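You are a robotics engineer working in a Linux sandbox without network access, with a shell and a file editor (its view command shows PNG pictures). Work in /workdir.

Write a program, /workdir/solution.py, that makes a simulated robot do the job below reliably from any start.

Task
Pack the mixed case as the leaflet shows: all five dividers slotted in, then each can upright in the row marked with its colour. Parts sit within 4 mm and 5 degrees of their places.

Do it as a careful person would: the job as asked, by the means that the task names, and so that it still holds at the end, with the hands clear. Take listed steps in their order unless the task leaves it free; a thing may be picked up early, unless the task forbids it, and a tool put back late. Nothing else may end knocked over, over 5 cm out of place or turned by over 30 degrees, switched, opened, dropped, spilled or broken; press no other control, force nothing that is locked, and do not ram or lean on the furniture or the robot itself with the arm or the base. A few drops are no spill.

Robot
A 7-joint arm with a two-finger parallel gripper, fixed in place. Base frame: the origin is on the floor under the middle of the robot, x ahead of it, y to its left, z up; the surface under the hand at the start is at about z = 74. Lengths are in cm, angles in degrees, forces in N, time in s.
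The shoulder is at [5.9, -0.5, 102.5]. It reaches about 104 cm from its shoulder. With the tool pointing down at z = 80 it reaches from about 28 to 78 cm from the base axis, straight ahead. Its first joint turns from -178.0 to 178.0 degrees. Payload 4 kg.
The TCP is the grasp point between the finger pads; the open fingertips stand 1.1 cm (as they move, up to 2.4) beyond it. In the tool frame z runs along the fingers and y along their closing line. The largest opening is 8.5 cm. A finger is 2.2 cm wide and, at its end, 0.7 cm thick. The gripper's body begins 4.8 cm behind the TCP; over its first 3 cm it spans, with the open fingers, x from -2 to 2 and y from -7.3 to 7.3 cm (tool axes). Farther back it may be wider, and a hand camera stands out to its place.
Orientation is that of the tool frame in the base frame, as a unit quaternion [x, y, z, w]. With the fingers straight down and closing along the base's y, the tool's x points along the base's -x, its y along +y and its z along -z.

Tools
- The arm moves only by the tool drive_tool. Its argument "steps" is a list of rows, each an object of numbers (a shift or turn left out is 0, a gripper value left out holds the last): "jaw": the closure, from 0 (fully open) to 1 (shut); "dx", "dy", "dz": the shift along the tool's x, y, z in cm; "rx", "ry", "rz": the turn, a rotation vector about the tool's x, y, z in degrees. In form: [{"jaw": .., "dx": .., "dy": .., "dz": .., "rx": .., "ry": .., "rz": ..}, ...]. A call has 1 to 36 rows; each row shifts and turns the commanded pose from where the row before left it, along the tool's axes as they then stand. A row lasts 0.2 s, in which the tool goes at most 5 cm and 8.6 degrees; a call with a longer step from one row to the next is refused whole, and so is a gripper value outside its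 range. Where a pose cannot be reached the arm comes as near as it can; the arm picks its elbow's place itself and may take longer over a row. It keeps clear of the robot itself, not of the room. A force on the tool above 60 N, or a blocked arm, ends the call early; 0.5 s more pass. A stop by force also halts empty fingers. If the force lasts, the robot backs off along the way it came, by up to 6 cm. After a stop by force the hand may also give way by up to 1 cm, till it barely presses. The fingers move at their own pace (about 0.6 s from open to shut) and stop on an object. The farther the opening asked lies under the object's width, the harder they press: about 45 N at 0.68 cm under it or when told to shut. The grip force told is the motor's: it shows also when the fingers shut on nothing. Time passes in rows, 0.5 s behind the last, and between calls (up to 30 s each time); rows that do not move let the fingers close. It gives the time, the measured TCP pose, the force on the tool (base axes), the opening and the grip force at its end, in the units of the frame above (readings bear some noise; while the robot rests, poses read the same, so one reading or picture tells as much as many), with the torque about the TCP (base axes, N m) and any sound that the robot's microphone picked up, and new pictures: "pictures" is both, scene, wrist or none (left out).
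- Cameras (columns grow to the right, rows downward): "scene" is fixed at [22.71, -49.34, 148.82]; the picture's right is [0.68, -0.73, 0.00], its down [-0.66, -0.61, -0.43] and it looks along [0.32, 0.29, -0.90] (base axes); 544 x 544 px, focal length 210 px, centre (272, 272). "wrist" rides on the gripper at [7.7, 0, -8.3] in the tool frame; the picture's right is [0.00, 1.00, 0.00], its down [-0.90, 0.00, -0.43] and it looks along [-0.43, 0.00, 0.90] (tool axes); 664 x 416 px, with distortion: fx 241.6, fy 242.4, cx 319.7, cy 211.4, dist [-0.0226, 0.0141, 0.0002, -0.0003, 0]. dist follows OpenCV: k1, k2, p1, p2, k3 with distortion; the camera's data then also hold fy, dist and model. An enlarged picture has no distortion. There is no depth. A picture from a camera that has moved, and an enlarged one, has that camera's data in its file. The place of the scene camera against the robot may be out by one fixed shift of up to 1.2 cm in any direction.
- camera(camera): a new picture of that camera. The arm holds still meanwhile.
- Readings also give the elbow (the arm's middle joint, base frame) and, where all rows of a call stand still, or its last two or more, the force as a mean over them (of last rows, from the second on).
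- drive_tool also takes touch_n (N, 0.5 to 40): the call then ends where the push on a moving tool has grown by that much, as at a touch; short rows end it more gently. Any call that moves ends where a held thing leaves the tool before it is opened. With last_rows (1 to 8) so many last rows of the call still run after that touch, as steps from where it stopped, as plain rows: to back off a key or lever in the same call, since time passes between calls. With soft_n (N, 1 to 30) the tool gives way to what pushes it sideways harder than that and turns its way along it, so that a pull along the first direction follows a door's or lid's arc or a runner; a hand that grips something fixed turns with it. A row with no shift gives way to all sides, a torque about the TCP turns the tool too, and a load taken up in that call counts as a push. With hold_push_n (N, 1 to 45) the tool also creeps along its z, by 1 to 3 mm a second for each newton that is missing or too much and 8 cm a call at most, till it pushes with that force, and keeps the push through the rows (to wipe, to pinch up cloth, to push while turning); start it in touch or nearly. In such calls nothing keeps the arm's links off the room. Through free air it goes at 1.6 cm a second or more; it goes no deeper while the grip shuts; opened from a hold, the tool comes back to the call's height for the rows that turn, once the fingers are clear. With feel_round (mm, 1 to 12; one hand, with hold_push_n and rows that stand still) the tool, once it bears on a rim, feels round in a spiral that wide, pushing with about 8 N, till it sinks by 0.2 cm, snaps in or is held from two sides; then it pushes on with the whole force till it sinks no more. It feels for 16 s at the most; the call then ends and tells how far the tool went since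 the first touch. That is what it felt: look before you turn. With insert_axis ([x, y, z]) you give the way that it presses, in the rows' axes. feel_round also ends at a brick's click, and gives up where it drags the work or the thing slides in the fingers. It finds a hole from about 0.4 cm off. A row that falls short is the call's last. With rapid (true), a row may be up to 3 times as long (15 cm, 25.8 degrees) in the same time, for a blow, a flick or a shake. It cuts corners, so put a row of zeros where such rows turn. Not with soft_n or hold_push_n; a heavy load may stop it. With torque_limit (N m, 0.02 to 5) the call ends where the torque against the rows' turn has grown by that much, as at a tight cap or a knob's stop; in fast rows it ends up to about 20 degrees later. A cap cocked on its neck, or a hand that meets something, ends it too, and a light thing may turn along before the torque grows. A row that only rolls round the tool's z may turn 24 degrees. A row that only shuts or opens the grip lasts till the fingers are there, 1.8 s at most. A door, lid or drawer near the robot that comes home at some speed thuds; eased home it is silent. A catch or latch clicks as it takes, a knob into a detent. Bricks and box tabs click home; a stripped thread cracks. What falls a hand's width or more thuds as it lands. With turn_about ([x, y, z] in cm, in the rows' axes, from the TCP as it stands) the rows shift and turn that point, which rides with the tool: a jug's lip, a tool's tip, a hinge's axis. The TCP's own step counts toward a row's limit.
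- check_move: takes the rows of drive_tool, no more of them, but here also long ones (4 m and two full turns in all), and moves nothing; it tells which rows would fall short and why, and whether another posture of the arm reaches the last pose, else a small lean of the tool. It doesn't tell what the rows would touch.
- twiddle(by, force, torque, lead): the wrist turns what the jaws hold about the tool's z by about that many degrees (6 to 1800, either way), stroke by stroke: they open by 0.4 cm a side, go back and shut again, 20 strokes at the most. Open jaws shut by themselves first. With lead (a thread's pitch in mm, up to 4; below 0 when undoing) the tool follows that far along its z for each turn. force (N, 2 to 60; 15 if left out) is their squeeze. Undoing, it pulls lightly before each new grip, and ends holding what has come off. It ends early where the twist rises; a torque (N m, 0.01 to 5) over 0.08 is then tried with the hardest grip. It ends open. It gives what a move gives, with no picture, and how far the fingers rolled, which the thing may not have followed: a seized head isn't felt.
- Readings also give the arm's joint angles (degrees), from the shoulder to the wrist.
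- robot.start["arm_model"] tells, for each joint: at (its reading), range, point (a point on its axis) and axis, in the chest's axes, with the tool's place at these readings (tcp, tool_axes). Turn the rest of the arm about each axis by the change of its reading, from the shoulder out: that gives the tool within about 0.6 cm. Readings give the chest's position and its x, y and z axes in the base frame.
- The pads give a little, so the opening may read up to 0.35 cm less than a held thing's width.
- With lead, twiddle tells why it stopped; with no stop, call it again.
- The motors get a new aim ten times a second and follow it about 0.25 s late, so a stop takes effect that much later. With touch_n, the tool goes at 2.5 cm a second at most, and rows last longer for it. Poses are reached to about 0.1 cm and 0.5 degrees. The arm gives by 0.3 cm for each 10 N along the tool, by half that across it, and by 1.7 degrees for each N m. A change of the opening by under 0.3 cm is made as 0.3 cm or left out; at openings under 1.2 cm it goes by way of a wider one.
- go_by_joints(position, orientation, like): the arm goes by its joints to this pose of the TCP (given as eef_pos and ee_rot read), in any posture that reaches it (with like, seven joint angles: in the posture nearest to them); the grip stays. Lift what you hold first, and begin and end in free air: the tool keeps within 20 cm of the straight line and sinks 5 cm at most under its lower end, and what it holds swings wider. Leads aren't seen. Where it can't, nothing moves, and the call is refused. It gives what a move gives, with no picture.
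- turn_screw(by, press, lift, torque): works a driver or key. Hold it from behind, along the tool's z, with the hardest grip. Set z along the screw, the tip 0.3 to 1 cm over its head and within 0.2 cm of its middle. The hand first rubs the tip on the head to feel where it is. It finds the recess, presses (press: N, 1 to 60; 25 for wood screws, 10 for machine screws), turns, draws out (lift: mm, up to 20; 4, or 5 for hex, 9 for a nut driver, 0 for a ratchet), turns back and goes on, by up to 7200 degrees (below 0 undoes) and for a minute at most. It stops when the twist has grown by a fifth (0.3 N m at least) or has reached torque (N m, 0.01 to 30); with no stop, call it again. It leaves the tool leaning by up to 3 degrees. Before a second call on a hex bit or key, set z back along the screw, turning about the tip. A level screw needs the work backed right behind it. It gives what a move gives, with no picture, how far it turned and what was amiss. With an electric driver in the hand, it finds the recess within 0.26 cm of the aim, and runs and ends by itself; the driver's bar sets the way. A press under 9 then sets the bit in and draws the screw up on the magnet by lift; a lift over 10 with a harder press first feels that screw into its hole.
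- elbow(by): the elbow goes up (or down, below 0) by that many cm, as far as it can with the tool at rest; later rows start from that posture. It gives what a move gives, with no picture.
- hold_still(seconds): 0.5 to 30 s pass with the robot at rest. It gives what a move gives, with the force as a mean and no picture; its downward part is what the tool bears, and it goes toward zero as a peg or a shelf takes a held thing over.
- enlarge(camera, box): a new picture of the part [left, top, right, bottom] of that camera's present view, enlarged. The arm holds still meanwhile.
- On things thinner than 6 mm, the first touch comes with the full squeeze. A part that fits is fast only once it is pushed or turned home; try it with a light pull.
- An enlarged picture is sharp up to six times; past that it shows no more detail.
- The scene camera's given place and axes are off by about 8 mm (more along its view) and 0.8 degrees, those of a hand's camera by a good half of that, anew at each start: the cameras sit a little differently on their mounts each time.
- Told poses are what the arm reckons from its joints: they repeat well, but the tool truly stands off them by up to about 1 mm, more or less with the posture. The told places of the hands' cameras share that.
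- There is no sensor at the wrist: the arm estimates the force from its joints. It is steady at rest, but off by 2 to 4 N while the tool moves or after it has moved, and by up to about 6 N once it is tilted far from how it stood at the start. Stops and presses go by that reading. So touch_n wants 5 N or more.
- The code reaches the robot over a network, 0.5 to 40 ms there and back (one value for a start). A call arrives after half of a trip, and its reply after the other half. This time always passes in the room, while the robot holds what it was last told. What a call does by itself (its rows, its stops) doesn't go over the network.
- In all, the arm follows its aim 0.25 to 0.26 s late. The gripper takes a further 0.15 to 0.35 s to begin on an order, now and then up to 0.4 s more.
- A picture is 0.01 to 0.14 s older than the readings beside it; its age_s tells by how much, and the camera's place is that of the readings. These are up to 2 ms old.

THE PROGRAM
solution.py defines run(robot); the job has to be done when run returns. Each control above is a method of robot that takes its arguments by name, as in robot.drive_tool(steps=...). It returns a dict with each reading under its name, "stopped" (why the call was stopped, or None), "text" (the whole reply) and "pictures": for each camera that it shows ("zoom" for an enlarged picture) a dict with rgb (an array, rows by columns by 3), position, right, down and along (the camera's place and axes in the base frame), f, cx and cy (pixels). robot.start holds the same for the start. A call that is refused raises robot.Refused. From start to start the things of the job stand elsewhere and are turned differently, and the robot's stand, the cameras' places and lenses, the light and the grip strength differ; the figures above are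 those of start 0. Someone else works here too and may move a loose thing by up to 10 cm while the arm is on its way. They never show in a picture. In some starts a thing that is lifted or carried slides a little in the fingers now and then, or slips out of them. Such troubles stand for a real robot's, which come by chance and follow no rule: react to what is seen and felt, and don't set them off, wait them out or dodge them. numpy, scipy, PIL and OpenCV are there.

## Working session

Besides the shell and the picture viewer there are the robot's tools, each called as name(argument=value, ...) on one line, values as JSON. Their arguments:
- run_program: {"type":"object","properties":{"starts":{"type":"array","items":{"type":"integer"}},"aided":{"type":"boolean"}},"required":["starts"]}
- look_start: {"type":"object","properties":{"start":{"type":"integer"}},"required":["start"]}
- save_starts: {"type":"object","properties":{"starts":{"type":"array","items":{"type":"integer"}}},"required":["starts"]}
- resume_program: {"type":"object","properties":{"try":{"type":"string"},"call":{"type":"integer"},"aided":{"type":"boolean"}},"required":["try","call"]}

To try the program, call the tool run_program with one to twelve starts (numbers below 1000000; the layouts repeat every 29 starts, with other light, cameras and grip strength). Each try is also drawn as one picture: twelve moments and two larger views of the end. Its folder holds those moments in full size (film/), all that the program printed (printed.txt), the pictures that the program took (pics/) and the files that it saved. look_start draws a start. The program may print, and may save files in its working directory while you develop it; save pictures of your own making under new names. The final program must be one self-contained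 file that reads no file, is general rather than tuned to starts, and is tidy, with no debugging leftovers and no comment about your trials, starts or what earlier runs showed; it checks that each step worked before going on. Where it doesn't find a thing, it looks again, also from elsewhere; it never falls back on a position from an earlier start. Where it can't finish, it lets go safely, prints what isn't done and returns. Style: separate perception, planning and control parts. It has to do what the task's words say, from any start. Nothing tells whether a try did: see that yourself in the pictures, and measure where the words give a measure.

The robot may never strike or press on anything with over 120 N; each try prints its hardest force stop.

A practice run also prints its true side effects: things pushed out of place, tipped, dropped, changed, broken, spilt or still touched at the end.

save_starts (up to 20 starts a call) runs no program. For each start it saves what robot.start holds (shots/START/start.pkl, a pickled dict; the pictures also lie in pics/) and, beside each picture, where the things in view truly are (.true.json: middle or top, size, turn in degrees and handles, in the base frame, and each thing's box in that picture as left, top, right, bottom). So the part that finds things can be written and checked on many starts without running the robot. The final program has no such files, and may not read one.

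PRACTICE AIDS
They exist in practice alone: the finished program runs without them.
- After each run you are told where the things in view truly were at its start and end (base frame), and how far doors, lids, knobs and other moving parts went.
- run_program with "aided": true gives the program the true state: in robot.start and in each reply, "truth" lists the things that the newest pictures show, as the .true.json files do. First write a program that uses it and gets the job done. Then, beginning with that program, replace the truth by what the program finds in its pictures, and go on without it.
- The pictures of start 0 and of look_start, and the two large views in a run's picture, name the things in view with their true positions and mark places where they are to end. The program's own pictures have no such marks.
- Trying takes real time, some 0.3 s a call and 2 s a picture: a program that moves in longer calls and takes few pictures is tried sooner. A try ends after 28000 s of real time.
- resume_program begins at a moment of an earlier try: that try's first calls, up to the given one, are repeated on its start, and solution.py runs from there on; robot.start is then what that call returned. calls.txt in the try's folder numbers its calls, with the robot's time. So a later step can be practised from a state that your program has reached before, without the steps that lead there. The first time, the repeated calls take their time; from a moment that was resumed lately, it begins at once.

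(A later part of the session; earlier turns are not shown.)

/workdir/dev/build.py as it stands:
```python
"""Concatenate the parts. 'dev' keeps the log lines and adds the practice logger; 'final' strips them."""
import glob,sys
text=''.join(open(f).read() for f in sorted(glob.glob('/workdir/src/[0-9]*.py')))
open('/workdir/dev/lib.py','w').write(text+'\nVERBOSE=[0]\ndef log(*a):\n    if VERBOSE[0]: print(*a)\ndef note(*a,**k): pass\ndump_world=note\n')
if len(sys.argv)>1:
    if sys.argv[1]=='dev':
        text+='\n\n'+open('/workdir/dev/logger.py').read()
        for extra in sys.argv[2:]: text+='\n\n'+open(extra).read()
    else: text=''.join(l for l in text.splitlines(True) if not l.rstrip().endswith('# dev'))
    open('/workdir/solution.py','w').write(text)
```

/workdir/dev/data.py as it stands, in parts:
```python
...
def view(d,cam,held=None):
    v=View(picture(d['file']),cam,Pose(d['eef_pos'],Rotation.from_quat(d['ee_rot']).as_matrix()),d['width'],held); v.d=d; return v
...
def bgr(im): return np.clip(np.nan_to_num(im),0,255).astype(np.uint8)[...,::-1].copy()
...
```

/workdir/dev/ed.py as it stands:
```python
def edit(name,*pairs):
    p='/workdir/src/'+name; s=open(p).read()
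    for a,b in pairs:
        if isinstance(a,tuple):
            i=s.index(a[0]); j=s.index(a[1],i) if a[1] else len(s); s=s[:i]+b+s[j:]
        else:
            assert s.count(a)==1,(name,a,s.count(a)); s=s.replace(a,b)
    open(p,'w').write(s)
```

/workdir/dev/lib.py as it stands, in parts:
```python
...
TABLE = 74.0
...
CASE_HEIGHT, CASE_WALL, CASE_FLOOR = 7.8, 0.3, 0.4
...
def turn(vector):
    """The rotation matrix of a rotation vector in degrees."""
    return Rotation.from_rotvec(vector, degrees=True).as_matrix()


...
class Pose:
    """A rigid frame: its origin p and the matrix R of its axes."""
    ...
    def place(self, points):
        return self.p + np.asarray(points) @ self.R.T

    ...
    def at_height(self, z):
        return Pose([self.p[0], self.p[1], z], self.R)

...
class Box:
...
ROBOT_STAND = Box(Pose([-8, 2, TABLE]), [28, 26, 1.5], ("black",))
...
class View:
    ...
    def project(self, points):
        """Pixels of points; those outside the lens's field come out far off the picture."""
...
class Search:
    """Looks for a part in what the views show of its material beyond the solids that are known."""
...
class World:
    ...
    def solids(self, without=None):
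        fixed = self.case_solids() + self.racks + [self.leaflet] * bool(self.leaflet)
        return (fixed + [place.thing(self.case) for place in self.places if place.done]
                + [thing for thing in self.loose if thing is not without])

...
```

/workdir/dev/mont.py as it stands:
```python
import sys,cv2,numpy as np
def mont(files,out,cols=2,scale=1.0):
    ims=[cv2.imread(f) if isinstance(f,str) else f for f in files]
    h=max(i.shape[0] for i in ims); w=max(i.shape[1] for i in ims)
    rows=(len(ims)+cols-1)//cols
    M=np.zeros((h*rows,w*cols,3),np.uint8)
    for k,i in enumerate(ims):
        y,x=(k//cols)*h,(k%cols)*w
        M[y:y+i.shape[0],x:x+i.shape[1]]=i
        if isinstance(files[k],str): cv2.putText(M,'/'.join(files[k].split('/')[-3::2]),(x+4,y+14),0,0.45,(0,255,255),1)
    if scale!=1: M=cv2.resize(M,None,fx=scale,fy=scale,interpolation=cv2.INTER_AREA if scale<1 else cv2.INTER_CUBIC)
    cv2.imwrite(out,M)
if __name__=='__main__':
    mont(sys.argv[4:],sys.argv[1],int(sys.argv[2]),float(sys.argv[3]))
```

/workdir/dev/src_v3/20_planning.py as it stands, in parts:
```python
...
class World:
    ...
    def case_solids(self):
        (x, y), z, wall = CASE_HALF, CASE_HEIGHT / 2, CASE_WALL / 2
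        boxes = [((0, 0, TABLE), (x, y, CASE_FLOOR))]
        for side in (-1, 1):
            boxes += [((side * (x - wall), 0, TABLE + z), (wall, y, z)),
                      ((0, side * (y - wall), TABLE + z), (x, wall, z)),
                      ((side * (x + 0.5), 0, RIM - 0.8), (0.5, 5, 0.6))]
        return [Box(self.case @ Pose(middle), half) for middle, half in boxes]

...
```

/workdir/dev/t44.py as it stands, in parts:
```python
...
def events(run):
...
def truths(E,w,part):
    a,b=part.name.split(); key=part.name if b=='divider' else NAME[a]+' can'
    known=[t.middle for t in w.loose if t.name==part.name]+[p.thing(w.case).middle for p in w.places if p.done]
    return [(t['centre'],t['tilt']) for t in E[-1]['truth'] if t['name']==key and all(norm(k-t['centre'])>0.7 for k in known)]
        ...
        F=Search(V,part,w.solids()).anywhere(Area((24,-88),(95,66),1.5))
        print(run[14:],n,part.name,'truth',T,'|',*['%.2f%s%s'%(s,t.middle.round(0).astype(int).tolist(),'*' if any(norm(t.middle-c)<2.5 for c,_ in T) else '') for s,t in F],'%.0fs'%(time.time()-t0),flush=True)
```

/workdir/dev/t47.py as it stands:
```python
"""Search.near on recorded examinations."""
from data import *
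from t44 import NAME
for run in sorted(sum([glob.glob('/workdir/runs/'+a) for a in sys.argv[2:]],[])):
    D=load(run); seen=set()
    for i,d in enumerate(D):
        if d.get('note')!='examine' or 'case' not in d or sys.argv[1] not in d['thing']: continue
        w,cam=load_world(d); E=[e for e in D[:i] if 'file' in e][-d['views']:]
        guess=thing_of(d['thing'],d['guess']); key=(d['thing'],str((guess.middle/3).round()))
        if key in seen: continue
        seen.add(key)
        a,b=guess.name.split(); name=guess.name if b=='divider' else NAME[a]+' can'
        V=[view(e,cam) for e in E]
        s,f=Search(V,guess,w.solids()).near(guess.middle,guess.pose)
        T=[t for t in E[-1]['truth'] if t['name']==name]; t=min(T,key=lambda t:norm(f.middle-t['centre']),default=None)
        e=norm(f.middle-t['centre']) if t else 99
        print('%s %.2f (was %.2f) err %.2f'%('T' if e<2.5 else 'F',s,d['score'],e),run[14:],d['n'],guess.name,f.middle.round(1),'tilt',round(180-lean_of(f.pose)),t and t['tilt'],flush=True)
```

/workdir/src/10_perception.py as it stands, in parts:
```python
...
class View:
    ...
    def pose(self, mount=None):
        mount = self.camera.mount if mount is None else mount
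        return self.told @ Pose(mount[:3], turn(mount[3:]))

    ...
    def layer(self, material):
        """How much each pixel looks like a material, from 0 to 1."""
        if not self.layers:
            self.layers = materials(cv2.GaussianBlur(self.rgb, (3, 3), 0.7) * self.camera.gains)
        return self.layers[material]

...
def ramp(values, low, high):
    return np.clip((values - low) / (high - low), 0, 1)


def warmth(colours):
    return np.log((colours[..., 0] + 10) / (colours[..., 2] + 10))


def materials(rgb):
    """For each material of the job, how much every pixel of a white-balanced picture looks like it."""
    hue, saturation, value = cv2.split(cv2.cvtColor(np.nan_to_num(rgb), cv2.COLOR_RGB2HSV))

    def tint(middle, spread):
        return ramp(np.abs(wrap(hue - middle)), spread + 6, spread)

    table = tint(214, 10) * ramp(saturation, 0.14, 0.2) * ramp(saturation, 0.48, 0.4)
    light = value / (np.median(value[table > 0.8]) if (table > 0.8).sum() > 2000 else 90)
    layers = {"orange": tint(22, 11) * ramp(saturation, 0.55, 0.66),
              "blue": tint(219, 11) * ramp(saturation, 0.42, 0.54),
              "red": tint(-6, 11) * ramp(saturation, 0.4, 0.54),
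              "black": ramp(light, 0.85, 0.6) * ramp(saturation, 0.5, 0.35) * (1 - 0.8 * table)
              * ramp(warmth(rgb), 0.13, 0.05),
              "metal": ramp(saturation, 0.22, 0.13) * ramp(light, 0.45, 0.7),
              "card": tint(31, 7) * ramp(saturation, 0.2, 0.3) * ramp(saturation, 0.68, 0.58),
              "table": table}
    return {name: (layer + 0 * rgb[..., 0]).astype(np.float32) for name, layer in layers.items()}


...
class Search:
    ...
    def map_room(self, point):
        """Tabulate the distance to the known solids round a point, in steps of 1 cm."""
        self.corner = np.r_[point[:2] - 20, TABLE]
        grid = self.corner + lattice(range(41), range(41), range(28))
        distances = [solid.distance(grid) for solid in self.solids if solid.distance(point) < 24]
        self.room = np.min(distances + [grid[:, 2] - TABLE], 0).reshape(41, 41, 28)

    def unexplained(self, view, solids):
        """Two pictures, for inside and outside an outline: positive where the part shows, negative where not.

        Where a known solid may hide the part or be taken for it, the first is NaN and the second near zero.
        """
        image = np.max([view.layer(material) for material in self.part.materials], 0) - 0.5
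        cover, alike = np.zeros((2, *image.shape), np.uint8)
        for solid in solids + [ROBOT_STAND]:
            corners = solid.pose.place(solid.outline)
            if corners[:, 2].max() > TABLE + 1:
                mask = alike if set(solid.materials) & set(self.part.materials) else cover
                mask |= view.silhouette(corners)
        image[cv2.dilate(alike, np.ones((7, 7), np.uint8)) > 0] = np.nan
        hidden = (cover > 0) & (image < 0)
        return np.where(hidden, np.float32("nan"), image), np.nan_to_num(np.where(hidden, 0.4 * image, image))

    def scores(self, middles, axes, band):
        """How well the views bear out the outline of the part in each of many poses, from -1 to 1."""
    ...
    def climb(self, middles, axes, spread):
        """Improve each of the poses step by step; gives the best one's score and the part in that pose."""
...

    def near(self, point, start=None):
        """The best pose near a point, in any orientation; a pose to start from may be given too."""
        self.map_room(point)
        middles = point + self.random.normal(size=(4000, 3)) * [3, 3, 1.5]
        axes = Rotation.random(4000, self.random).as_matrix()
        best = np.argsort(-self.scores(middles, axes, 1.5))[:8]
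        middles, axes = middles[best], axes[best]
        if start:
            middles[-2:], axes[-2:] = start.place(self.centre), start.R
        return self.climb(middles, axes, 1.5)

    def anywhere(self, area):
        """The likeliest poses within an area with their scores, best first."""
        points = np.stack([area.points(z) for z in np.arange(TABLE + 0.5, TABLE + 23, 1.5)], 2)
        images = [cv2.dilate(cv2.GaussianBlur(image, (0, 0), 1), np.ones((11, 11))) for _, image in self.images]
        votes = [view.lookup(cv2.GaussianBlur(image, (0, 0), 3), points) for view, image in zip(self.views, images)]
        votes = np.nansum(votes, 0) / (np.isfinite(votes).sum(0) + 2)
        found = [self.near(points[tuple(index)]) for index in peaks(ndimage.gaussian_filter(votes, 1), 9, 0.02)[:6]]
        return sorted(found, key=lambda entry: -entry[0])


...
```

View /tmp/m2.png

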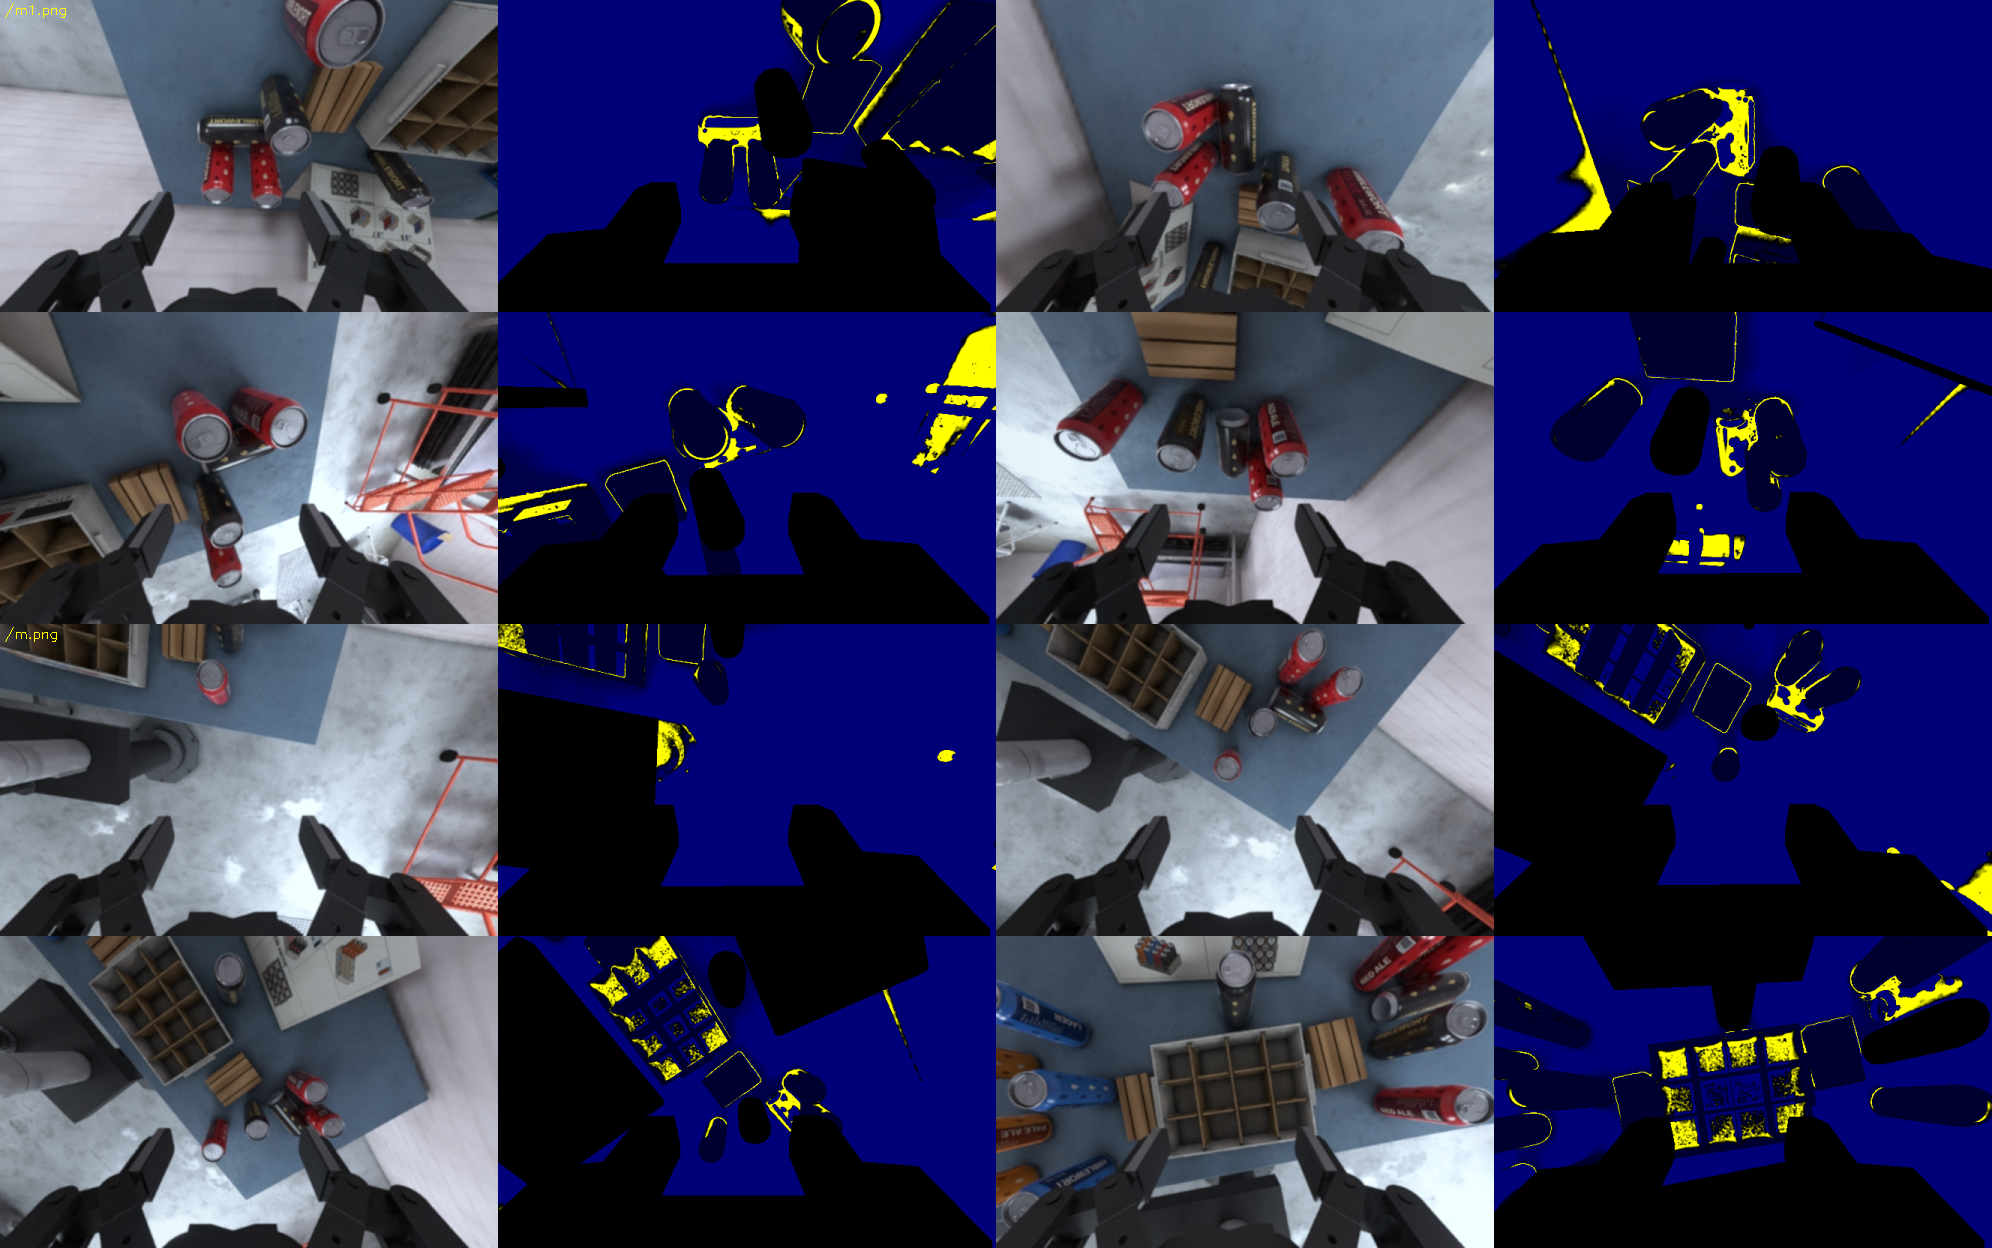

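```bash
cd /workdir/dev; cat > /tmp/e.py <<'E'
import sys; sys.path.insert(0,'/workdir/dev')
from ed import edit
edit('10_perception.py',
('''              "black": ramp(light, 0.85, 0.6) * ramp(saturation, 0.5, 0.35) * (1 - 0.8 * table)
              * ramp(warmth(rgb), 0.13, 0.05),
''','''              "black": ramp(light, 0.85, 0.6) * ramp(saturation, 0.5, 0.35) * (1 - 0.8 * table) * cool,
'''),
('''    layers = {"orange"''','''    cool = ramp(warmth(rgb), 0.09, 0.03)
    layers = {"orange"'''),
('''        image = np.max([view.layer(material) for material in self.part.materials], 0) - 0.5
''','''        shown = np.max([view.layer(material) for material in self.part.materials], 0)
        without_print = cv2.morphologyEx(np.nan_to_num(shown), cv2.MORPH_CLOSE, np.ones((9, 9)))
        image = without_print + 0 * shown - 0.5
'''),
(('''    def near(self, point, start=None):''','''    def anywhere'''),'''    def near(self, point, start=None):
        """The best pose that touches a point, most likely a level one; a pose to start from may be given too."""
        self.map_room(point)
        count, random = 12000, self.random
        angles = random.uniform(-180, 180, (count, 3))
        angles[:, 1] = np.clip(8 * random.standard_cauchy(count), -90, 90)
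        lengthwise = Rotation.from_euler("ZYX", angles, degrees=True).as_matrix()
        axes = lengthwise if isinstance(self.part, Divider) else lengthwise @ turn(90 * Y)
        half = 0.4 * np.ptp(self.part.outline, axis=0).max()
        middles = point + lengthwise[..., 0] * random.uniform(-half, half, (count, 1)) + random.normal(0, 1.8, (count, 3))
        best = np.argsort(-self.scores(middles, axes, 1.5))[:10]
        middles, axes = middles[best], axes[best]
        if start:
            middles[-2:], axes[-2:] = start.place(self.centre), start.R
        return self.climb(middles, axes, 1.5)

'''),
)
E
python3 /tmp/e.py; sed -i 's/for s,t in F\]/for s,t in F[:4]]/' t44.py; cat > runsearch.sh <<'E'
(python3 t44.py divider '01[6-9]*' '02*' > /tmp/b_div.txt 2>&1;  python3 t47.py divider '01[6-9]*' '02*' > /tmp/c_div.txt 2>&1;  python3 t47.py can '01[6-9]*' '02*' > /tmp/c_can.txt 2>&1 ) &  python3 t44.py can '01[6-9]*' '02*' > /tmp/b_can.txt 2>&1; wait
E
timeout 570 bash runsearch.sh; cat /tmp/b_div.txt | cut -c1-170;  grep black /tmp/b_can.txt | cut -c1-170
```

```text
019_start10 206 short divider truth [([41.2, -10.5, 81.3], 0)] | 0.23[41, -10, 83]* 0.23[41, -10, 83]* 0.21[41, -10, 82]* 0.04[27, 48, 87] 13s
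019_start10 301 short divider truth [([47.0, 15.6, 79.5], 42)] | 0.32[47, 16, 79]* 0.32[47, 16, 79]* 0.11[48, 19, 84] 0.04[27, 48, 87] 12s
019_start10 372 short divider truth [([48.8, 20.9, 76.9], 90)] | 0.36[49, 21, 77]* 0.36[49, 21, 77]* 0.04[27, 48, 87] 0.03[68, 38, 86] 12s
019_start10 470 short divider truth [([49.0, 21.7, 76.9], 90)] | 0.35[49, 22, 77]* 0.35[49, 22, 77]* 0.03[68, 38, 86] 0.03[27, 49, 89] 12s
019_start13 34 long divider truth [([53.2, 8.4, 78.3], 0)] | 0.18[53, 8, 78]* 0.18[53, 8, 78]* 0.03[43, -53, 80] 0.01[63, 40, 87] 13s
019_start13 104 long divider truth [([53.5, 11.7, 78.3], 0), ([53.2, 8.4, 78.3], 0)] | 0.26[54, 10, 78]* 0.26[53, 10, 78]* 0.04[67, -47, 84] 0.02[50, 33, 94] 12s
019_start8 72 long divider truth [([48.1, 5.7, 79.5], 99)] | 0.60[48, 6, 79]* 0.60[48, 6, 79]* 0.04[45, 41, 93] 0.03[55, 37, 95] 12s
019_start8 221 long divider truth [([49.1, 5.3, 79.5], 87)] | 0.53[49, 5, 79]* 0.14[50, 18, 83] 0.04[37, 41, 89] 0.03[43, -52, 90] 12s
019_start9 72 long divider truth [([55.7, -3.9, 78.7], 93)] | 0.70[56, -4, 79]* 0.05[59, -58, 82] 0.04[59, -58, 82] 0.03[45, 37, 91] 12s
021_start30 136 long divider truth [([50.5, -8.9, 77.9], 0)] | 0.21[51, -12, 78] 0.20[51, -11, 78] 0.18[50, -6, 78] 0.13[56, 23, 78] 12s
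021_start30 198 long divider truth [([50.9, 11.1, 76.9], 90), ([50.5, -8.9, 77.9], 0)] | 0.43[51, 11, 77]* 0.20[51, -11, 79] 0.20[51, -12, 78] 0.19[50, -7, 79] 12s
021_start30 256 long divider truth [([50.9, 11.6, 76.9], 90), ([50.5, -8.9, 77.9], 0)] | 0.42[51, 11, 77]* 0.42[51, 11, 77]* 0.28[51, -9, 78]* 0.25[51, -9, 78]* 12s
021_start30 371 long divider truth [([49.1, 15.9, 77.5], 0), ([50.3, -7.2, 76.3], 59)] | 0.65[50, -7, 76]* 0.64[50, -7, 76]* 0.20[44, 13, 76] 0.02[55, 44, 91] 12s
021_start30 422 long divider truth [([50.2, -7.3, 76.3], 59)] | 0.46[50, -7, 76]* 0.20[43, 13, 77] 0.03[34, 38, 90] 0.02[54, 44, 90] 12s
021_start37 105 long divider truth [([44.3, -1.5, 81.6], 17)] | 0.39[44, -2, 82]* 0.39[44, -2, 82]* 0.03[56, 37, 94] 0.03[45, 41, 93] 12s
021_start38 97 long divider truth [([46.9, 12.2, 76.9], 90)] | 0.45[47, 12, 77]* 0.45[47, 12, 77]* 0.09[54, 19, 87] 0.05[44, -50, 83] 12s
021_start40 135 long divider truth [([54.7, 4.1, 82.9], 6)] | 0.32[55, 4, 83]* 0.31[55, 4, 83]* 0.13[50, 17, 78] 0.10[52, 11, 90] 12s
021_start40 201 long divider truth [([54.8, 3.6, 81.7], 90)] | 0.58[55, 4, 82]* 0.57[55, 4, 82]* 0.11[54, 14, 81] 0.08[53, -29, 78] 11s
021_start40 201 short divider truth [([48.8, -29.4, 78.3], 0)] | 0.50[58, 4, 82] 0.50[58, 4, 82] 0.15[54, 17, 77] 0.14[49, -29, 80]* 12s
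019_start1 631 black can truth [] | 0.17[50, -8, 93] 0.04[50, 63, 84] 0.04[51, 64, 83] 0.04[90, 68, 78] 11s
020_start33 429 black can truth [([34.2, -43.2, 81.8], 0)] | 0.15[35, -43, 82]* 0.06[43, 7, 97] 0.04[48, 3, 97] 0.04[52, 68, 83] 12s
020_start36 429 black can truth [([31.8, -56.6, 81.8], 0)] | 0.11[32, -57, 82]* 0.06[37, 0, 97] 0.05[85, 66, 77] 0.03[44, -1, 97] 10s
021_start31 250 black can truth [] | 0.14[25, -5, 81] 0.07[55, 5, 86] 0.07[46, -42, 82] 0.04[41, 55, 86] 11s
021_start31 508 black can truth [([42.3, -42.8, 84.9], 26)] | 0.14[31, -5, 82] 0.10[46, -42, 80] 0.07[56, 5, 86] 0.04[47, 55, 85] 11s
021_start31 699 black can truth [([56.1, -30.2, 77.3], 90)] | 0.29[55, -27, 80] 0.14[60, -20, 78] 0.07[22, 0, 80] 0.04[88, 55, 77] 11s
021_start31 746 black can truth [([61.8, -39.2, 77.3], 90)] | 0.21[57, -20, 78] 0.17[61, -36, 79] 0.08[22, 0, 79] 0.05[89, 55, 77] 11s
021_start39 252 black can truth [] | 0.23[29, -27, 77] 0.05[94, 37, 78] 0.04[48, 8, 89] 0.04[48, 63, 85] 11s
021_start39 425 black can truth [([43.6, -28.1, 80.1], 90)] | 0.24[29, -27, 77] 0.24[29, -27, 77] 0.22[44, -28, 80]* 0.04[48, 8, 89] 11s
021_start39 504 black can truth [([56.1, -49.7, 77.3], 90)] | 0.32[28, -27, 77] 0.25[56, -50, 77]* 0.05[95, 37, 77] 0.04[48, 8, 88] 10s
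021_start41 227 black can truth [] | 0.34[50, -6, 85] 0.34[50, -6, 85] 0.08[54, 9, 85] 0.07[53, -11, 85] 11s
021_start41 450 black can truth [] | 0.20[56, -45, 78] 0.17[58, -17, 78] 0.06[53, 11, 84] 0.05[39, 10, 85] 11s
021_start45 256 black can truth [] | 0.08[28, -4, 87] 0.07[41, -21, 87] 0.06[40, -2, 87] 0.04[82, 13, 85] 11s
021_start45 551 black can truth [] | 0.08[43, -18, 85] 0.08[40, -1, 87] 0.07[28, -4, 86] 0.03[49, 57, 81] 11s
021_start48 322 black can truth [([52.2, -49.1, 77.3], 90)] | 0.11[52, -45, 82] 0.10[35, 4, 87] 0.09[47, -17, 86] 0.09[48, 4, 82] 11s
021_start48 567 black can truth [([50.0, -49.2, 77.3], 90)] | 0.22[42, -47, 78] 0.10[47, -17, 86] 0.10[34, 4, 86] 0.09[48, 4, 85] 11s
021_start48 618 black can truth [([44.7, -49.4, 77.3], 90)] | 0.16[39, -47, 78] 0.11[47, -22, 86] 0.10[34, 3, 86] 0.10[46, -19, 83] 11s
021_start48 665 black can truth [([40.9, -50.0, 77.3], 90)] | 0.12[38, -47, 79] 0.10[34, 3, 86] 0.09[46, -19, 83] 0.09[47, 3, 83] 11s
021_start48 723 black can truth [([40.5, -49.9, 77.3], 90)] | 0.17[40, -49, 78]* 0.11[47, -17, 86] 0.10[34, 3, 86] 0.08[47, 3, 83] 12s
021_start48 761 black can truth [([40.3, -51.6, 77.3], 90)] | 0.11[34, 3, 86] 0.11[39, -47, 80] 0.09[46, -18, 84] 0.09[47, 3, 83] 11s
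021_start48 885 black can truth [([41.0, -51.3, 77.3], 90)] | 0.15[39, -45, 80] 0.10[34, 3, 86] 0.10[46, -18, 83] 0.09[47, 3, 83] 11s
021_start48 946 black can truth [([62.9, -60.8, 77.3], 90)] | 0.14[50, -55, 78] 0.11[34, 3, 86] 0.11[46, -19, 83] 0.08[47, 3, 83] 11s
```

```bash
cd /workdir/dev; sleep 200; sort /tmp/c_div.txt | cut -c1-110 | awk 'NR<=14'; sort /tmp/c_can.txt | cut -c1-110 | awk '$1=="T" || $2>0.1'; pgrep -f t47.py
```

```text
F 0.01 (was 0.09) err 45.67 019_start13 80 long divider [ 61.3 -36.4  81.3] tilt 161 0
F 0.08 (was 0.11) err 56.38 019_start13 104 long divider [ 67.9 -45.7  84.4] tilt 175 0
F 0.18 (was 0.24) err 7.16 021_start40 135 long divider [64.3 17.7 77. ] tilt 92 0
F 0.20 (was 0.23) err 7.30 021_start40 110 long divider [50.4 17.7 76.8] tilt 82 0
F 0.21 (was 0.22) err 7.32 021_start30 112 long divider [42.6 15.6 76.4] tilt 103 0
F 0.22 (was 0.24) err 7.26 021_start30 136 long divider [42.5 15.8 77.2] tilt 73 0
F 0.27 (was 0.36) err 41.66 021_start40 201 short divider [60.7 17.5 77.4] tilt 105 0
T 0.14 (was 0.19) err 0.77 019_start10 206 short divider [ 41.1 -10.7  82. ] tilt 166 0
T 0.23 (was 0.30) err 0.32 019_start10 500 short divider [40.1 -1.8 82. ] tilt 90 90
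T 0.24 (was 0.35) err 0.91 019_start10 214 short divider [ 41.4 -10.6  82.2] tilt 176 0
T 0.31 (was 0.49) err 1.50 019_start14 160 short divider [ 41.9 -43.6  79.8] tilt 12 0
T 0.34 (was 0.36) err 1.75 021_start30 303 long divider [49.4 15.  88.5] tilt 87 90
T 0.46 (was 0.49) err 0.12 019_start10 602 short divider [ 41.6 -33.   86.4] tilt 90 90
T 0.50 (was 0.53) err 0.17 019_start10 301 short divider [47.2 15.7 79.4] tilt 43 42
F 0.12 (was 0.16) err 43.32 021_start41 442 black can [38.8 -8.2 87.4] tilt 56 0
F 0.13 (was 0.17) err 34.08 021_start39 244 black can [ 42.9 -21.   85.4] tilt 108 0
F 0.13 (was 0.20) err 61.60 021_start31 343 black can [40.8 -1.5 87.4] tilt 124 0
F 0.14 (was 0.23) err 39.40 021_start31 483 black can [40.8 -3.6 88.3] tilt 35 26
F 0.15 (was 0.22) err 17.76 021_start39 317 black can [ 45.9 -12.3  87.8] tilt 125 90
F 0.19 (was 0.18) err 125.22 020_start33 429 black can [78.8 73.8 85. ] tilt 59 0
F 0.23 (was 0.18) err 120.09 020_start33 389 black can [83.6 66.3 82. ] tilt 131 0
F 0.26 (was 0.23) err 4.21 021_start48 268 black can [ 52.3 -48.9  81.5] tilt 52 90
F 0.35 (was 0.46) err 39.30 021_start41 386 black can [ 57.8 -17.4  77.4] tilt 91 0
F 0.41 (was 0.35) err 47.13 021_start41 227 black can [50.3 -5.7 84.5] tilt 91 0
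F 0.50 (was 0.54) err 18.00 021_start41 469 black can [ 55.7 -49.8  77.3] tilt 90 0
T 0.19 (was 0.22) err 0.70 021_start48 313 black can [ 52.8 -49.2  77.6] tilt 92 90
T 0.28 (was 0.16) err 0.30 021_start39 311 black can [ 43.6 -28.3  79.9] tilt 87 90
T 0.30 (was 0.37) err 0.35 019_start2 791 red can [ 45.6 -15.8  88.4] tilt 24 24
T 0.31 (was 0.35) err 0.30 019_start2 775 red can [ 45.3 -15.9  88.4] tilt 24 24
T 0.32 (was 0.32) err 0.36 019_start2 401 orange can [40.6  6.2 77.5] tilt 91 90
T 0.35 (was 0.35) err 0.52 019_start2 310 orange can [48.8 -0.8 84.1] tilt 96 91
T 0.40 (was 0.34) err 0.37 019_start2 717 red can [ 79.7 -39.8  77.6] tilt 94 90
T 0.42 (was 0.41) err 0.30 019_start2 538 orange can [40.7  6.3 77.6] tilt 93 90
T 0.45 (was 0.48) err 0.51 019_start14 336 blue can [ 30.  -23.5  84.2] tilt 89 88
T 0.46 (was 0.44) err 0.79 021_start31 618 red can [ 38.6 -28.2  77.6] tilt 88 90
T 0.46 (was 0.46) err 0.18 021_start31 643 red can [ 38.8 -26.9  77.3] tilt 90 90
T 0.48 (was 0.49) err 0.58 019_start2 254 orange can [62.3  9.5 85. ] tilt 2 0
T 0.50 (was 0.50) err 0.52 019_start12 674 blue can [72.7 18.8 77.6] tilt 91 90
T 0.50 (was 0.51) err 0.35 019_start2 246 orange can [62.6  9.8 84.9] tilt 180 0
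T 0.51 (was 0.58) err 1.33 021_start48 723 red can [ 46.3 -52.   78. ] tilt 89 90
T 0.53 (was 0.50) err 0.29 021_start48 618 red can [ 54.  -45.5  77.3] tilt 90 90
T 0.54 (was 0.52) err 0.32 019_start2 725 red can [ 79.6 -39.9  77.6] tilt 93 90
T 0.58 (was 0.57) err 0.21 019_start1 285 blue can [47.8 17.2 84.8] tilt 1 0
T 0.59 (was 0.58) err 0.51 021_start48 946 red can [ 73.2 -58.1  77.7] tilt 88 90
T 0.61 (was 0.56) err 0.38 019_start12 410 blue can [68.8  4.  77.4] tilt 90 90
T 0.61 (was 0.59) err 0.19 021_start48 685 red can [ 47.1 -52.1  77.2] tilt 90 90
T 0.62 (was 0.61) err 0.25 021_start31 691 red can [ 38.9 -24.9  77.3] tilt 90 90
T 0.66 (was 0.62) err 0.12 019_start11 376 blue can [41.4 19.9 77.3] tilt 90 90
T 0.68 (was 0.68) err 0.10 019_start12 489 blue can [56.7 45.6 77.2] tilt 90 90
T 0.69 (was 0.66) err 0.10 021_start39 580 red can [ 61.9 -18.1  77.3] tilt 91 90
T 0.70 (was 0.67) err 0.23 021_start48 665 red can [ 65.6 -62.7  77.1] tilt 90 90
T 0.78 (was 0.73) err 0.15 020_start34 290 blue can [59.9 35.6 77.2] tilt 89 90
T 0.79 (was 0.77) err 0.41 021_start31 765 red can [ 38.2 -55.8  77.3] tilt 90 90
T 0.83 (was 0.78) err 0.22 021_start39 425 red can [ 42.4 -51.1  77.3] tilt 89 90
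T 0.86 (was 0.83) err 0.32 021_start31 699 red can [ 55.8 -74.   77.2] tilt 90 90
T 0.86 (was 0.84) err 0.32 021_start31 746 red can [ 55.9 -73.9  77.3] tilt 90 90
```

```bash
cd /workdir/dev; cat > t48.py <<'E'
from data import *
from t44 import *
out=[]
for a in sys.argv[1:]:
    run,n,*sel=a.split(':')
    for m,w,cam,E,part,strays in events('/workdir/runs/'+run):
        if m==int(n) and 'black' in part.name:
            V=[view(E[int(k)],cam) for k in sel]; S=Search(V,part,w.solids())
            c=np.array(truths(E,w,part)[0][0])
            for v,(_,im) in zip(V,S.images):
                g=np.dstack([np.clip(-im*2,0,1)*120,np.clip(im*2,0,1)*255,np.clip(im*2,0,1)*255]).astype(np.uint8)
                x,y=v.project(c[None])[0].astype(int); x=np.clip(x,80,584); y=np.clip(y,60,356)
                out+=[cv2.resize(q[y-60:y+60,x-80:x+80],None,fx=3,fy=3) for q in (bgr(v.unmasked*cam.gains*1.6),g)]
mont(out,'/tmp/m.png',4,1)
E
rm -f /tmp/m.png; python3 t48.py 021_start31:699:1:2 021_start48:618:1:2 021_start31:746:1:2 021_start39:504:1:2
```

```text
(no output)
```

View /tmp/m.png

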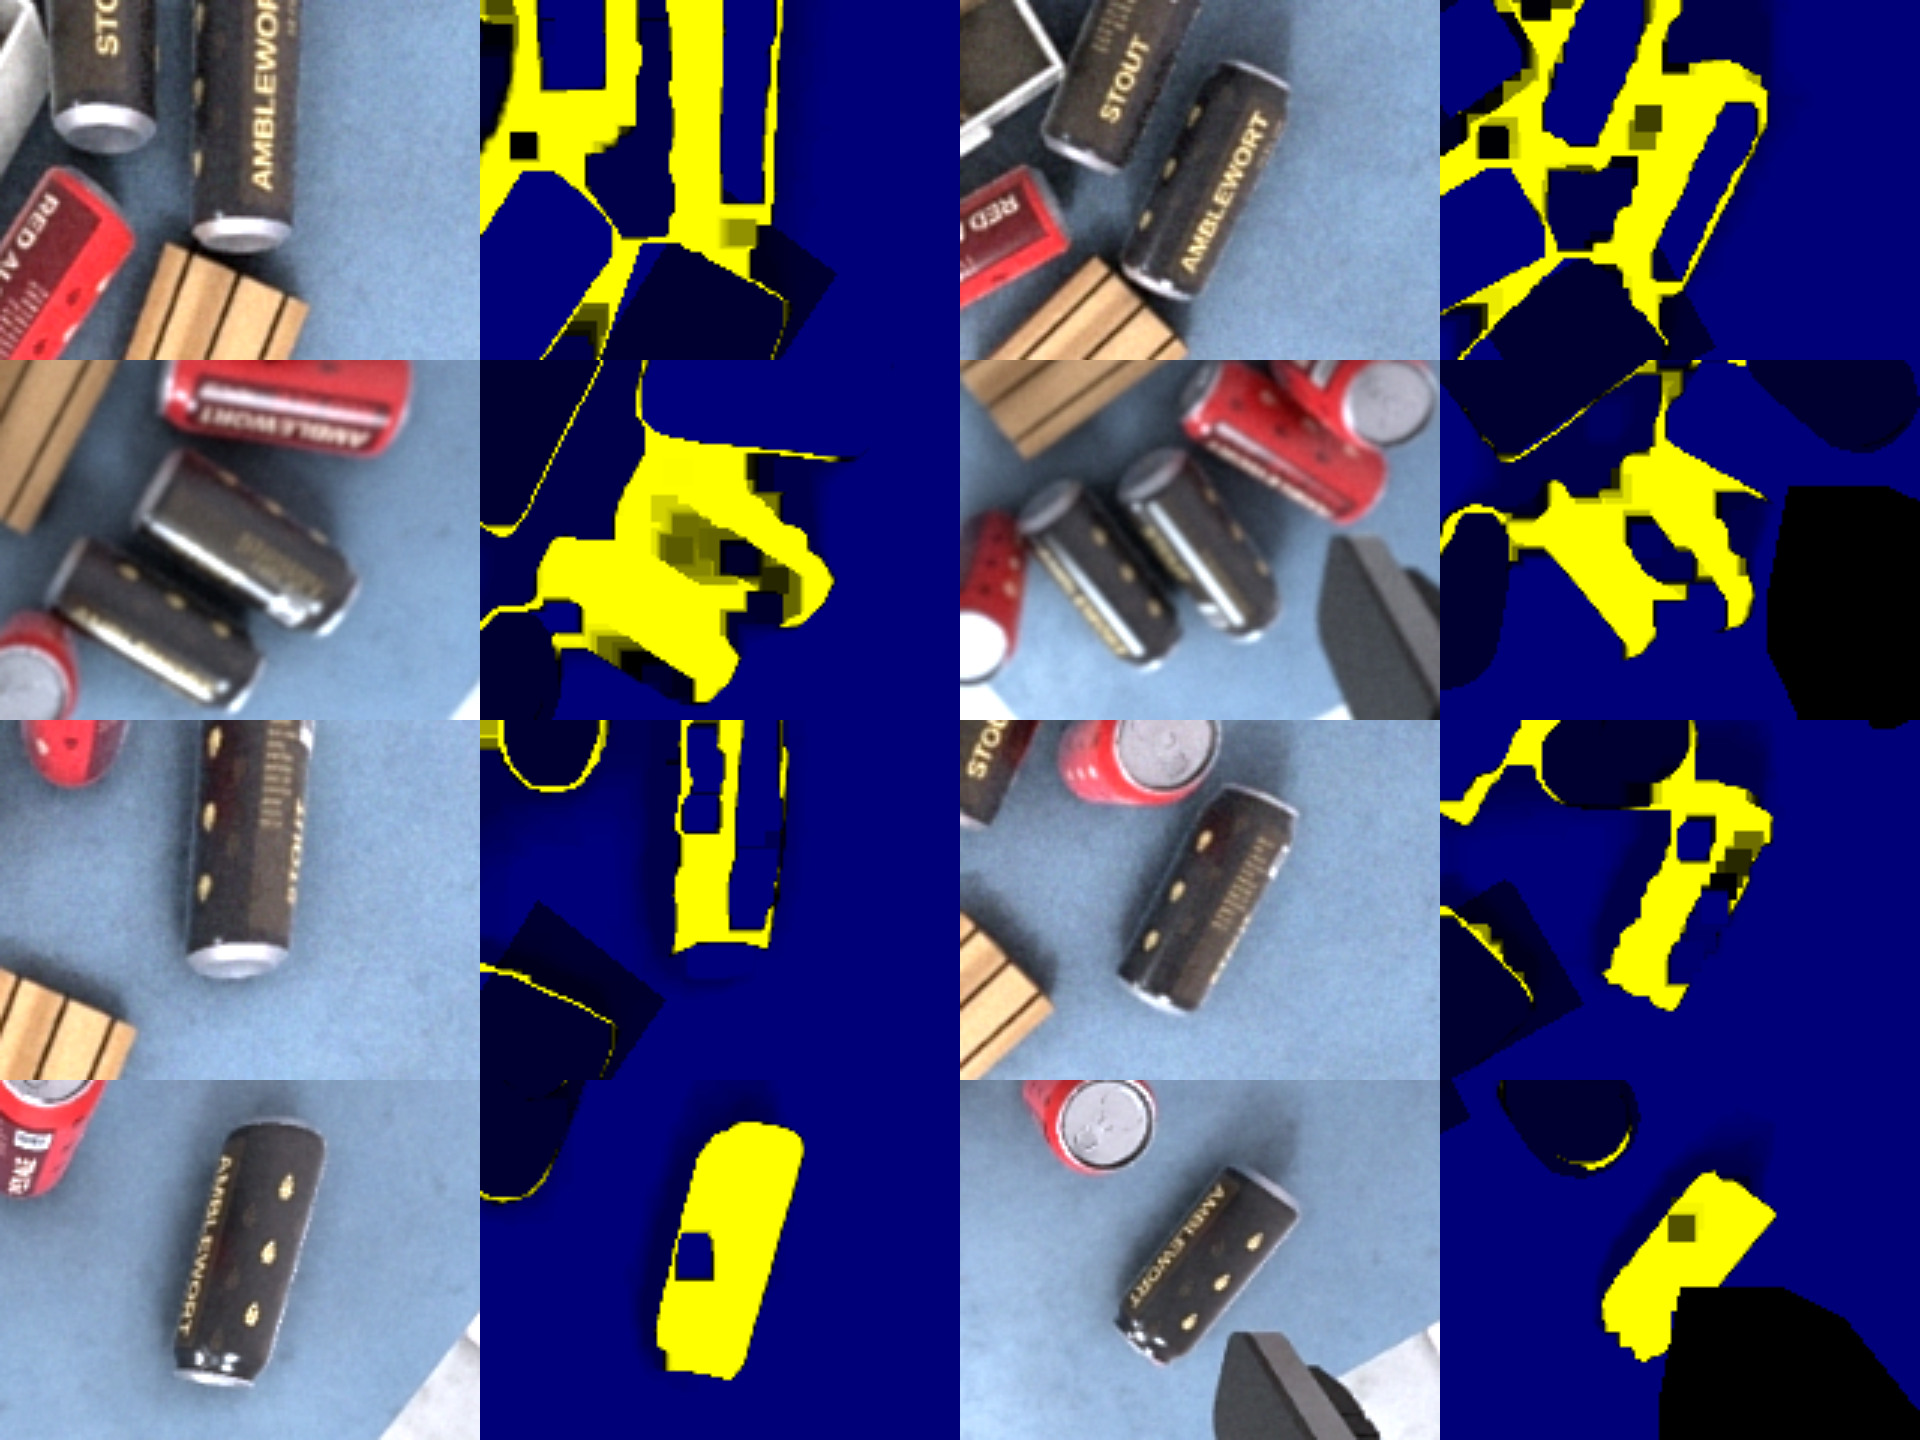

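```bash
cd /workdir/dev; cat > /tmp/e.py <<'E'
import sys; sys.path.insert(0,'/workdir/dev')
from ed import edit
edit('10_perception.py',
('''              "black": ramp(light, 0.85, 0.6) * ramp(saturation, 0.5, 0.35) * (1 - 0.8 * table) * cool,
''','''              "black": dark * (1 - 0.8 * table) * (1 - tint(145, 40) * ramp(saturation, 0.15, 0.25)),
              "shade": dark * ramp(warmth(rgb), 0.02, 0.08),
'''),
('''    cool = ramp(warmth(rgb), 0.09, 0.03)
''','''    dark = ramp(light, 0.85, 0.6) * ramp(saturation, 0.5, 0.35)
'''),
(('''        shown = np.max([view.layer(material) for material in self.part.materials], 0)''','''        image[cv2.dilate(alike'''),'''        image = np.max([view.layer(material) for material in self.part.materials], 0) - 0.5
        cover, alike = np.zeros((2, *image.shape), np.uint8)
        for solid in solids + [ROBOT_STAND]:
            silhouette = view.silhouette(solid.pose.place(solid.outline))
            if "shade" in solid.materials:
                image = np.minimum(image, 0.5 - silhouette * view.layer("shade"))
            elif set(solid.materials) & set(self.part.materials):
                alike |= silhouette
            else:
                cover |= silhouette
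'''),
)
edit('20_planning.py',
('''        boxes = [((0, 0, TABLE), (x, y, CASE_FLOOR))]
''','''        floor, boxes = Box(self.case.at_height(TABLE), (x, y, CASE_FLOOR), ("shade",)), []
'''),
('return [Box(self.case @ Pose(middle), half) for middle, half in boxes]','return [floor] + [Box(self.case @ Pose(middle), half) for middle, half in boxes]'))
E
python3 /tmp/e.py; (python3 t44.py black '02*' > /tmp/b_can.txt 2>&1 & python3 t47.py black '02*' > /tmp/c_can.txt 2>&1; wait);  cut -c1-170 /tmp/b_can.txt; sort /tmp/c_can.txt | cut -c1-110 | awk '$1=="T" || $2>0.1'
```

```text
020_start33 429 black can truth [([34.2, -43.2, 81.8], 0)] | 0.13[35, -43, 83]* 0.11[24, 5, 78] 0.06[22, 3, 85] 0.05[36, -7, 86] 11s
020_start36 429 black can truth [([31.8, -56.6, 81.8], 0)] | 0.12[32, -57, 82]* 0.05[34, -14, 91] 0.05[45, 18, 80] 0.05[84, 65, 78] 12s
021_start31 250 black can truth [] | 0.16[29, -6, 78] 0.13[25, -5, 80] 0.07[49, -35, 80] 0.07[56, 8, 81] 11s
021_start31 508 black can truth [([42.3, -42.8, 84.9], 26)] | 0.16[43, -43, 85]* 0.16[29, -5, 78] 0.13[25, -5, 81] 0.08[49, -35, 80] 12s
021_start31 699 black can truth [([56.1, -30.2, 77.3], 90)] | 0.27[55, -27, 80] 0.07[48, -32, 81] 0.07[22, -1, 79] 0.03[56, 13, 80] 9s
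021_start31 746 black can truth [([61.8, -39.2, 77.3], 90)] | 0.31[57, -20, 77] 0.22[62, -39, 77]* 0.07[25, -1, 83] 0.06[41, -13, 84] 11s
021_start39 252 black can truth [] | 0.27[29, -27, 78] 0.06[48, -20, 84] 0.06[37, 5, 90] 0.06[49, 16, 81] 10s
021_start39 425 black can truth [([43.6, -28.1, 80.1], 90)] | 0.29[44, -28, 80]* 0.27[29, -27, 78] 0.10[26, -23, 77] 0.10[44, -24, 84] 10s
021_start39 504 black can truth [([56.1, -49.7, 77.3], 90)] | 0.33[28, -27, 77] 0.24[56, -50, 77]* 0.05[48, 16, 81] 0.04[35, 4, 86] 10s
021_start41 227 black can truth [] | 0.33[50, -6, 84] 0.30[50, -6, 84] 0.11[25, -1, 80] 0.07[50, 18, 80] 11s
021_start41 450 black can truth [] | 0.23[58, -17, 77] 0.21[56, -46, 78] 0.10[26, 1, 80] 0.06[35, 4, 86] 10s
021_start45 256 black can truth [] | 0.07[46, -31, 81] 0.06[27, -4, 88] 0.06[39, 8, 80] 0.04[81, 14, 87] 11s
021_start45 551 black can truth [] | 0.07[47, -31, 80] 0.05[40, 7, 81] 0.04[28, -5, 88] 0.04[83, 13, 85] 10s
021_start48 322 black can truth [([52.2, -49.1, 77.3], 90)] | 0.16[53, -45, 82] 0.13[52, -45, 79] 0.07[47, -24, 84] 0.06[35, 4, 87] 10s
021_start48 567 black can truth [([50.0, -49.2, 77.3], 90)] | 0.25[42, -47, 77] 0.06[41, 13, 80] 0.06[47, -15, 86] 0.06[40, 13, 80] 10s
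021_start48 618 black can truth [([44.7, -49.4, 77.3], 90)] | 0.22[39, -47, 78] 0.12[50, -42, 79] 0.06[39, 5, 85] 0.06[47, -27, 85] 10s
021_start48 665 black can truth [([40.9, -50.0, 77.3], 90)] | 0.16[36, -48, 79] 0.07[41, 13, 80] 0.07[34, 3, 87] 0.05[45, -18, 84] 10s
021_start48 723 black can truth [([40.5, -49.9, 77.3], 90)] | 0.17[36, -48, 78] 0.08[34, 3, 86] 0.07[41, 13, 80] 0.06[47, -18, 85] 10s
021_start48 761 black can truth [([40.3, -51.6, 77.3], 90)] | 0.14[36, -48, 78] 0.07[34, 3, 86] 0.07[41, 13, 79] 0.06[44, -19, 88] 10s
021_start48 885 black can truth [([41.0, -51.3, 77.3], 90)] | 0.15[37, -48, 78] 0.08[39, 5, 85] 0.08[45, -18, 86] 0.07[41, 12, 80] 10s
021_start48 946 black can truth [([62.9, -60.8, 77.3], 90)] | 0.11[49, -55, 78] 0.07[41, 13, 79] 0.07[34, 3, 86] 0.07[46, -19, 83] 10s
F 0.11 (was 0.11) err 52.19 021_start41 344 black can [47.1  0.1 85.2] tilt 93 0
F 0.11 (was 0.14) err 45.44 021_start45 420 black can [35.2 -4.4 87.7] tilt 90 0
F 0.11 (was 0.14) err 60.44 021_start31 351 black can [45.8 -3.  86.6] tilt 73 0
F 0.11 (was 0.15) err 40.55 021_start48 276 black can [ 42.4 -10.6  85.3] tilt 89 90
F 0.11 (was 0.15) err 41.69 021_start39 203 black can [ 39.8 -12.   85.8] tilt 72 0
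F 0.11 (was 0.15) err 56.00 021_start41 302 black can [42.4  4.2 88.9] tilt 97 0
F 0.11 (was 0.16) err 49.63 021_start39 252 black can [39.5 -4.1 88.6] tilt 53 0
F 0.11 (was 0.16) err 57.97 021_start39 211 black can [39.7  4.4 88. ] tilt 104 0
F 0.11 (was 0.17) err 39.40 020_start36 396 black can [ 32.6 -17.6  87.3] tilt 58 0
F 0.12 (was 0.13) err 37.80 021_start48 259 black can [ 44.5 -13.3  86.6] tilt 108 90
F 0.12 (was 0.14) err 20.04 021_start31 405 black can [ 46.1 -23.2  86.5] tilt 89 26
F 0.12 (was 0.14) err 33.65 021_start45 205 black can [ 42.2 -16.2  87.1] tilt 111 0
F 0.12 (was 0.14) err 48.13 021_start48 322 black can [41.8 -2.8 85.5] tilt 90 90
F 0.12 (was 0.16) err 49.22 021_start31 250 black can [ 49.9 -15.2  87.2] tilt 111 0
F 0.12 (was 0.17) err 38.02 021_start48 447 black can [ 47.2 -12.8  87.4] tilt 50 90
F 0.12 (was 0.17) err 43.86 021_start39 194 black can [ 43.  -10.7  85.7] tilt 95 0
F 0.12 (was 0.18) err 45.75 021_start41 403 black can [42.6 -6.1 88.3] tilt 100 0
F 0.12 (was 0.18) err 47.45 021_start31 337 black can [ 52.  -17.8  88.6] tilt 49 0
F 0.12 (was 0.18) err 54.05 021_start41 335 black can [39.7  2.6 86.6] tilt 113 0
F 0.13 (was 0.15) err 63.34 021_start41 450 black can [52.  10.3 88.3] tilt 27 0
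F 0.13 (was 0.16) err 51.80 021_start48 382 black can [36.3 -0.8 87.3] tilt 75 90
F 0.13 (was 0.16) err 61.69 021_start31 208 black can [54.7 -3.6 88.2] tilt 145 0
F 0.13 (was 0.17) err 33.02 021_start45 445 black can [ 40.8 -16.5  85.6] tilt 73 0
F 0.13 (was 0.17) err 46.76 021_start31 242 black can [ 53.7 -18.8  87. ] tilt 50 0
F 0.14 (was 0.15) err 32.53 021_start45 465 black can [ 29.8 -18.8  87.7] tilt 110 0
F 0.14 (was 0.15) err 56.41 021_start31 191 black can [41.4 -6.6 85.9] tilt 78 0
F 0.14 (was 0.16) err 45.92 021_start31 200 black can [ 51.7 -19.2  87.6] tilt 50 0
F 0.14 (was 0.16) err 56.27 021_start31 233 black can [41.6 -6.8 86.1] tilt 97 0
F 0.14 (was 0.17) err 42.41 021_start39 244 black can [ 39.1 -11.2  86.5] tilt 67 0
F 0.15 (was 0.16) err 56.63 021_start41 283 black can [39.4  5.3 85.8] tilt 105 0
F 0.15 (was 0.18) err 116.43 020_start33 389 black can [82.3 62.7 86.1] tilt 124 0
F 0.16 (was 0.16) err 43.11 021_start41 442 black can [40.2 -8.5 87.2] tilt 48 0
F 0.18 (was 0.22) err 29.02 021_start39 317 black can [42.8 -1.7 92. ] tilt 57 90
F 0.19 (was 0.20) err 57.50 021_start31 343 black can [42.8 -5.7 87.5] tilt 106 0
F 0.20 (was 0.23) err 35.66 021_start31 483 black can [43.7 -7.4 88.7] tilt 74 26
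F 0.23 (was 0.18) err 122.33 020_start33 429 black can [83.  69.  82.1] tilt 127 0
F 0.37 (was 0.35) err 47.11 021_start41 227 black can [50.2 -5.7 84.4] tilt 90 0
F 0.48 (was 0.46) err 39.23 021_start41 386 black can [ 57.8 -17.4  77.4] tilt 89 0
F 0.53 (was 0.54) err 17.95 021_start41 469 black can [ 55.6 -49.9  77.3] tilt 90 0
T 0.22 (was 0.23) err 0.34 021_start48 268 black can [ 52.5 -49.1  77.4] tilt 89 90
T 0.24 (was 0.22) err 0.37 021_start48 313 black can [ 52.5 -49.2  77.4] tilt 91 90
T 0.37 (was 0.16) err 0.29 021_start39 311 black can [ 43.5 -28.3  79.9] tilt 87 90
```

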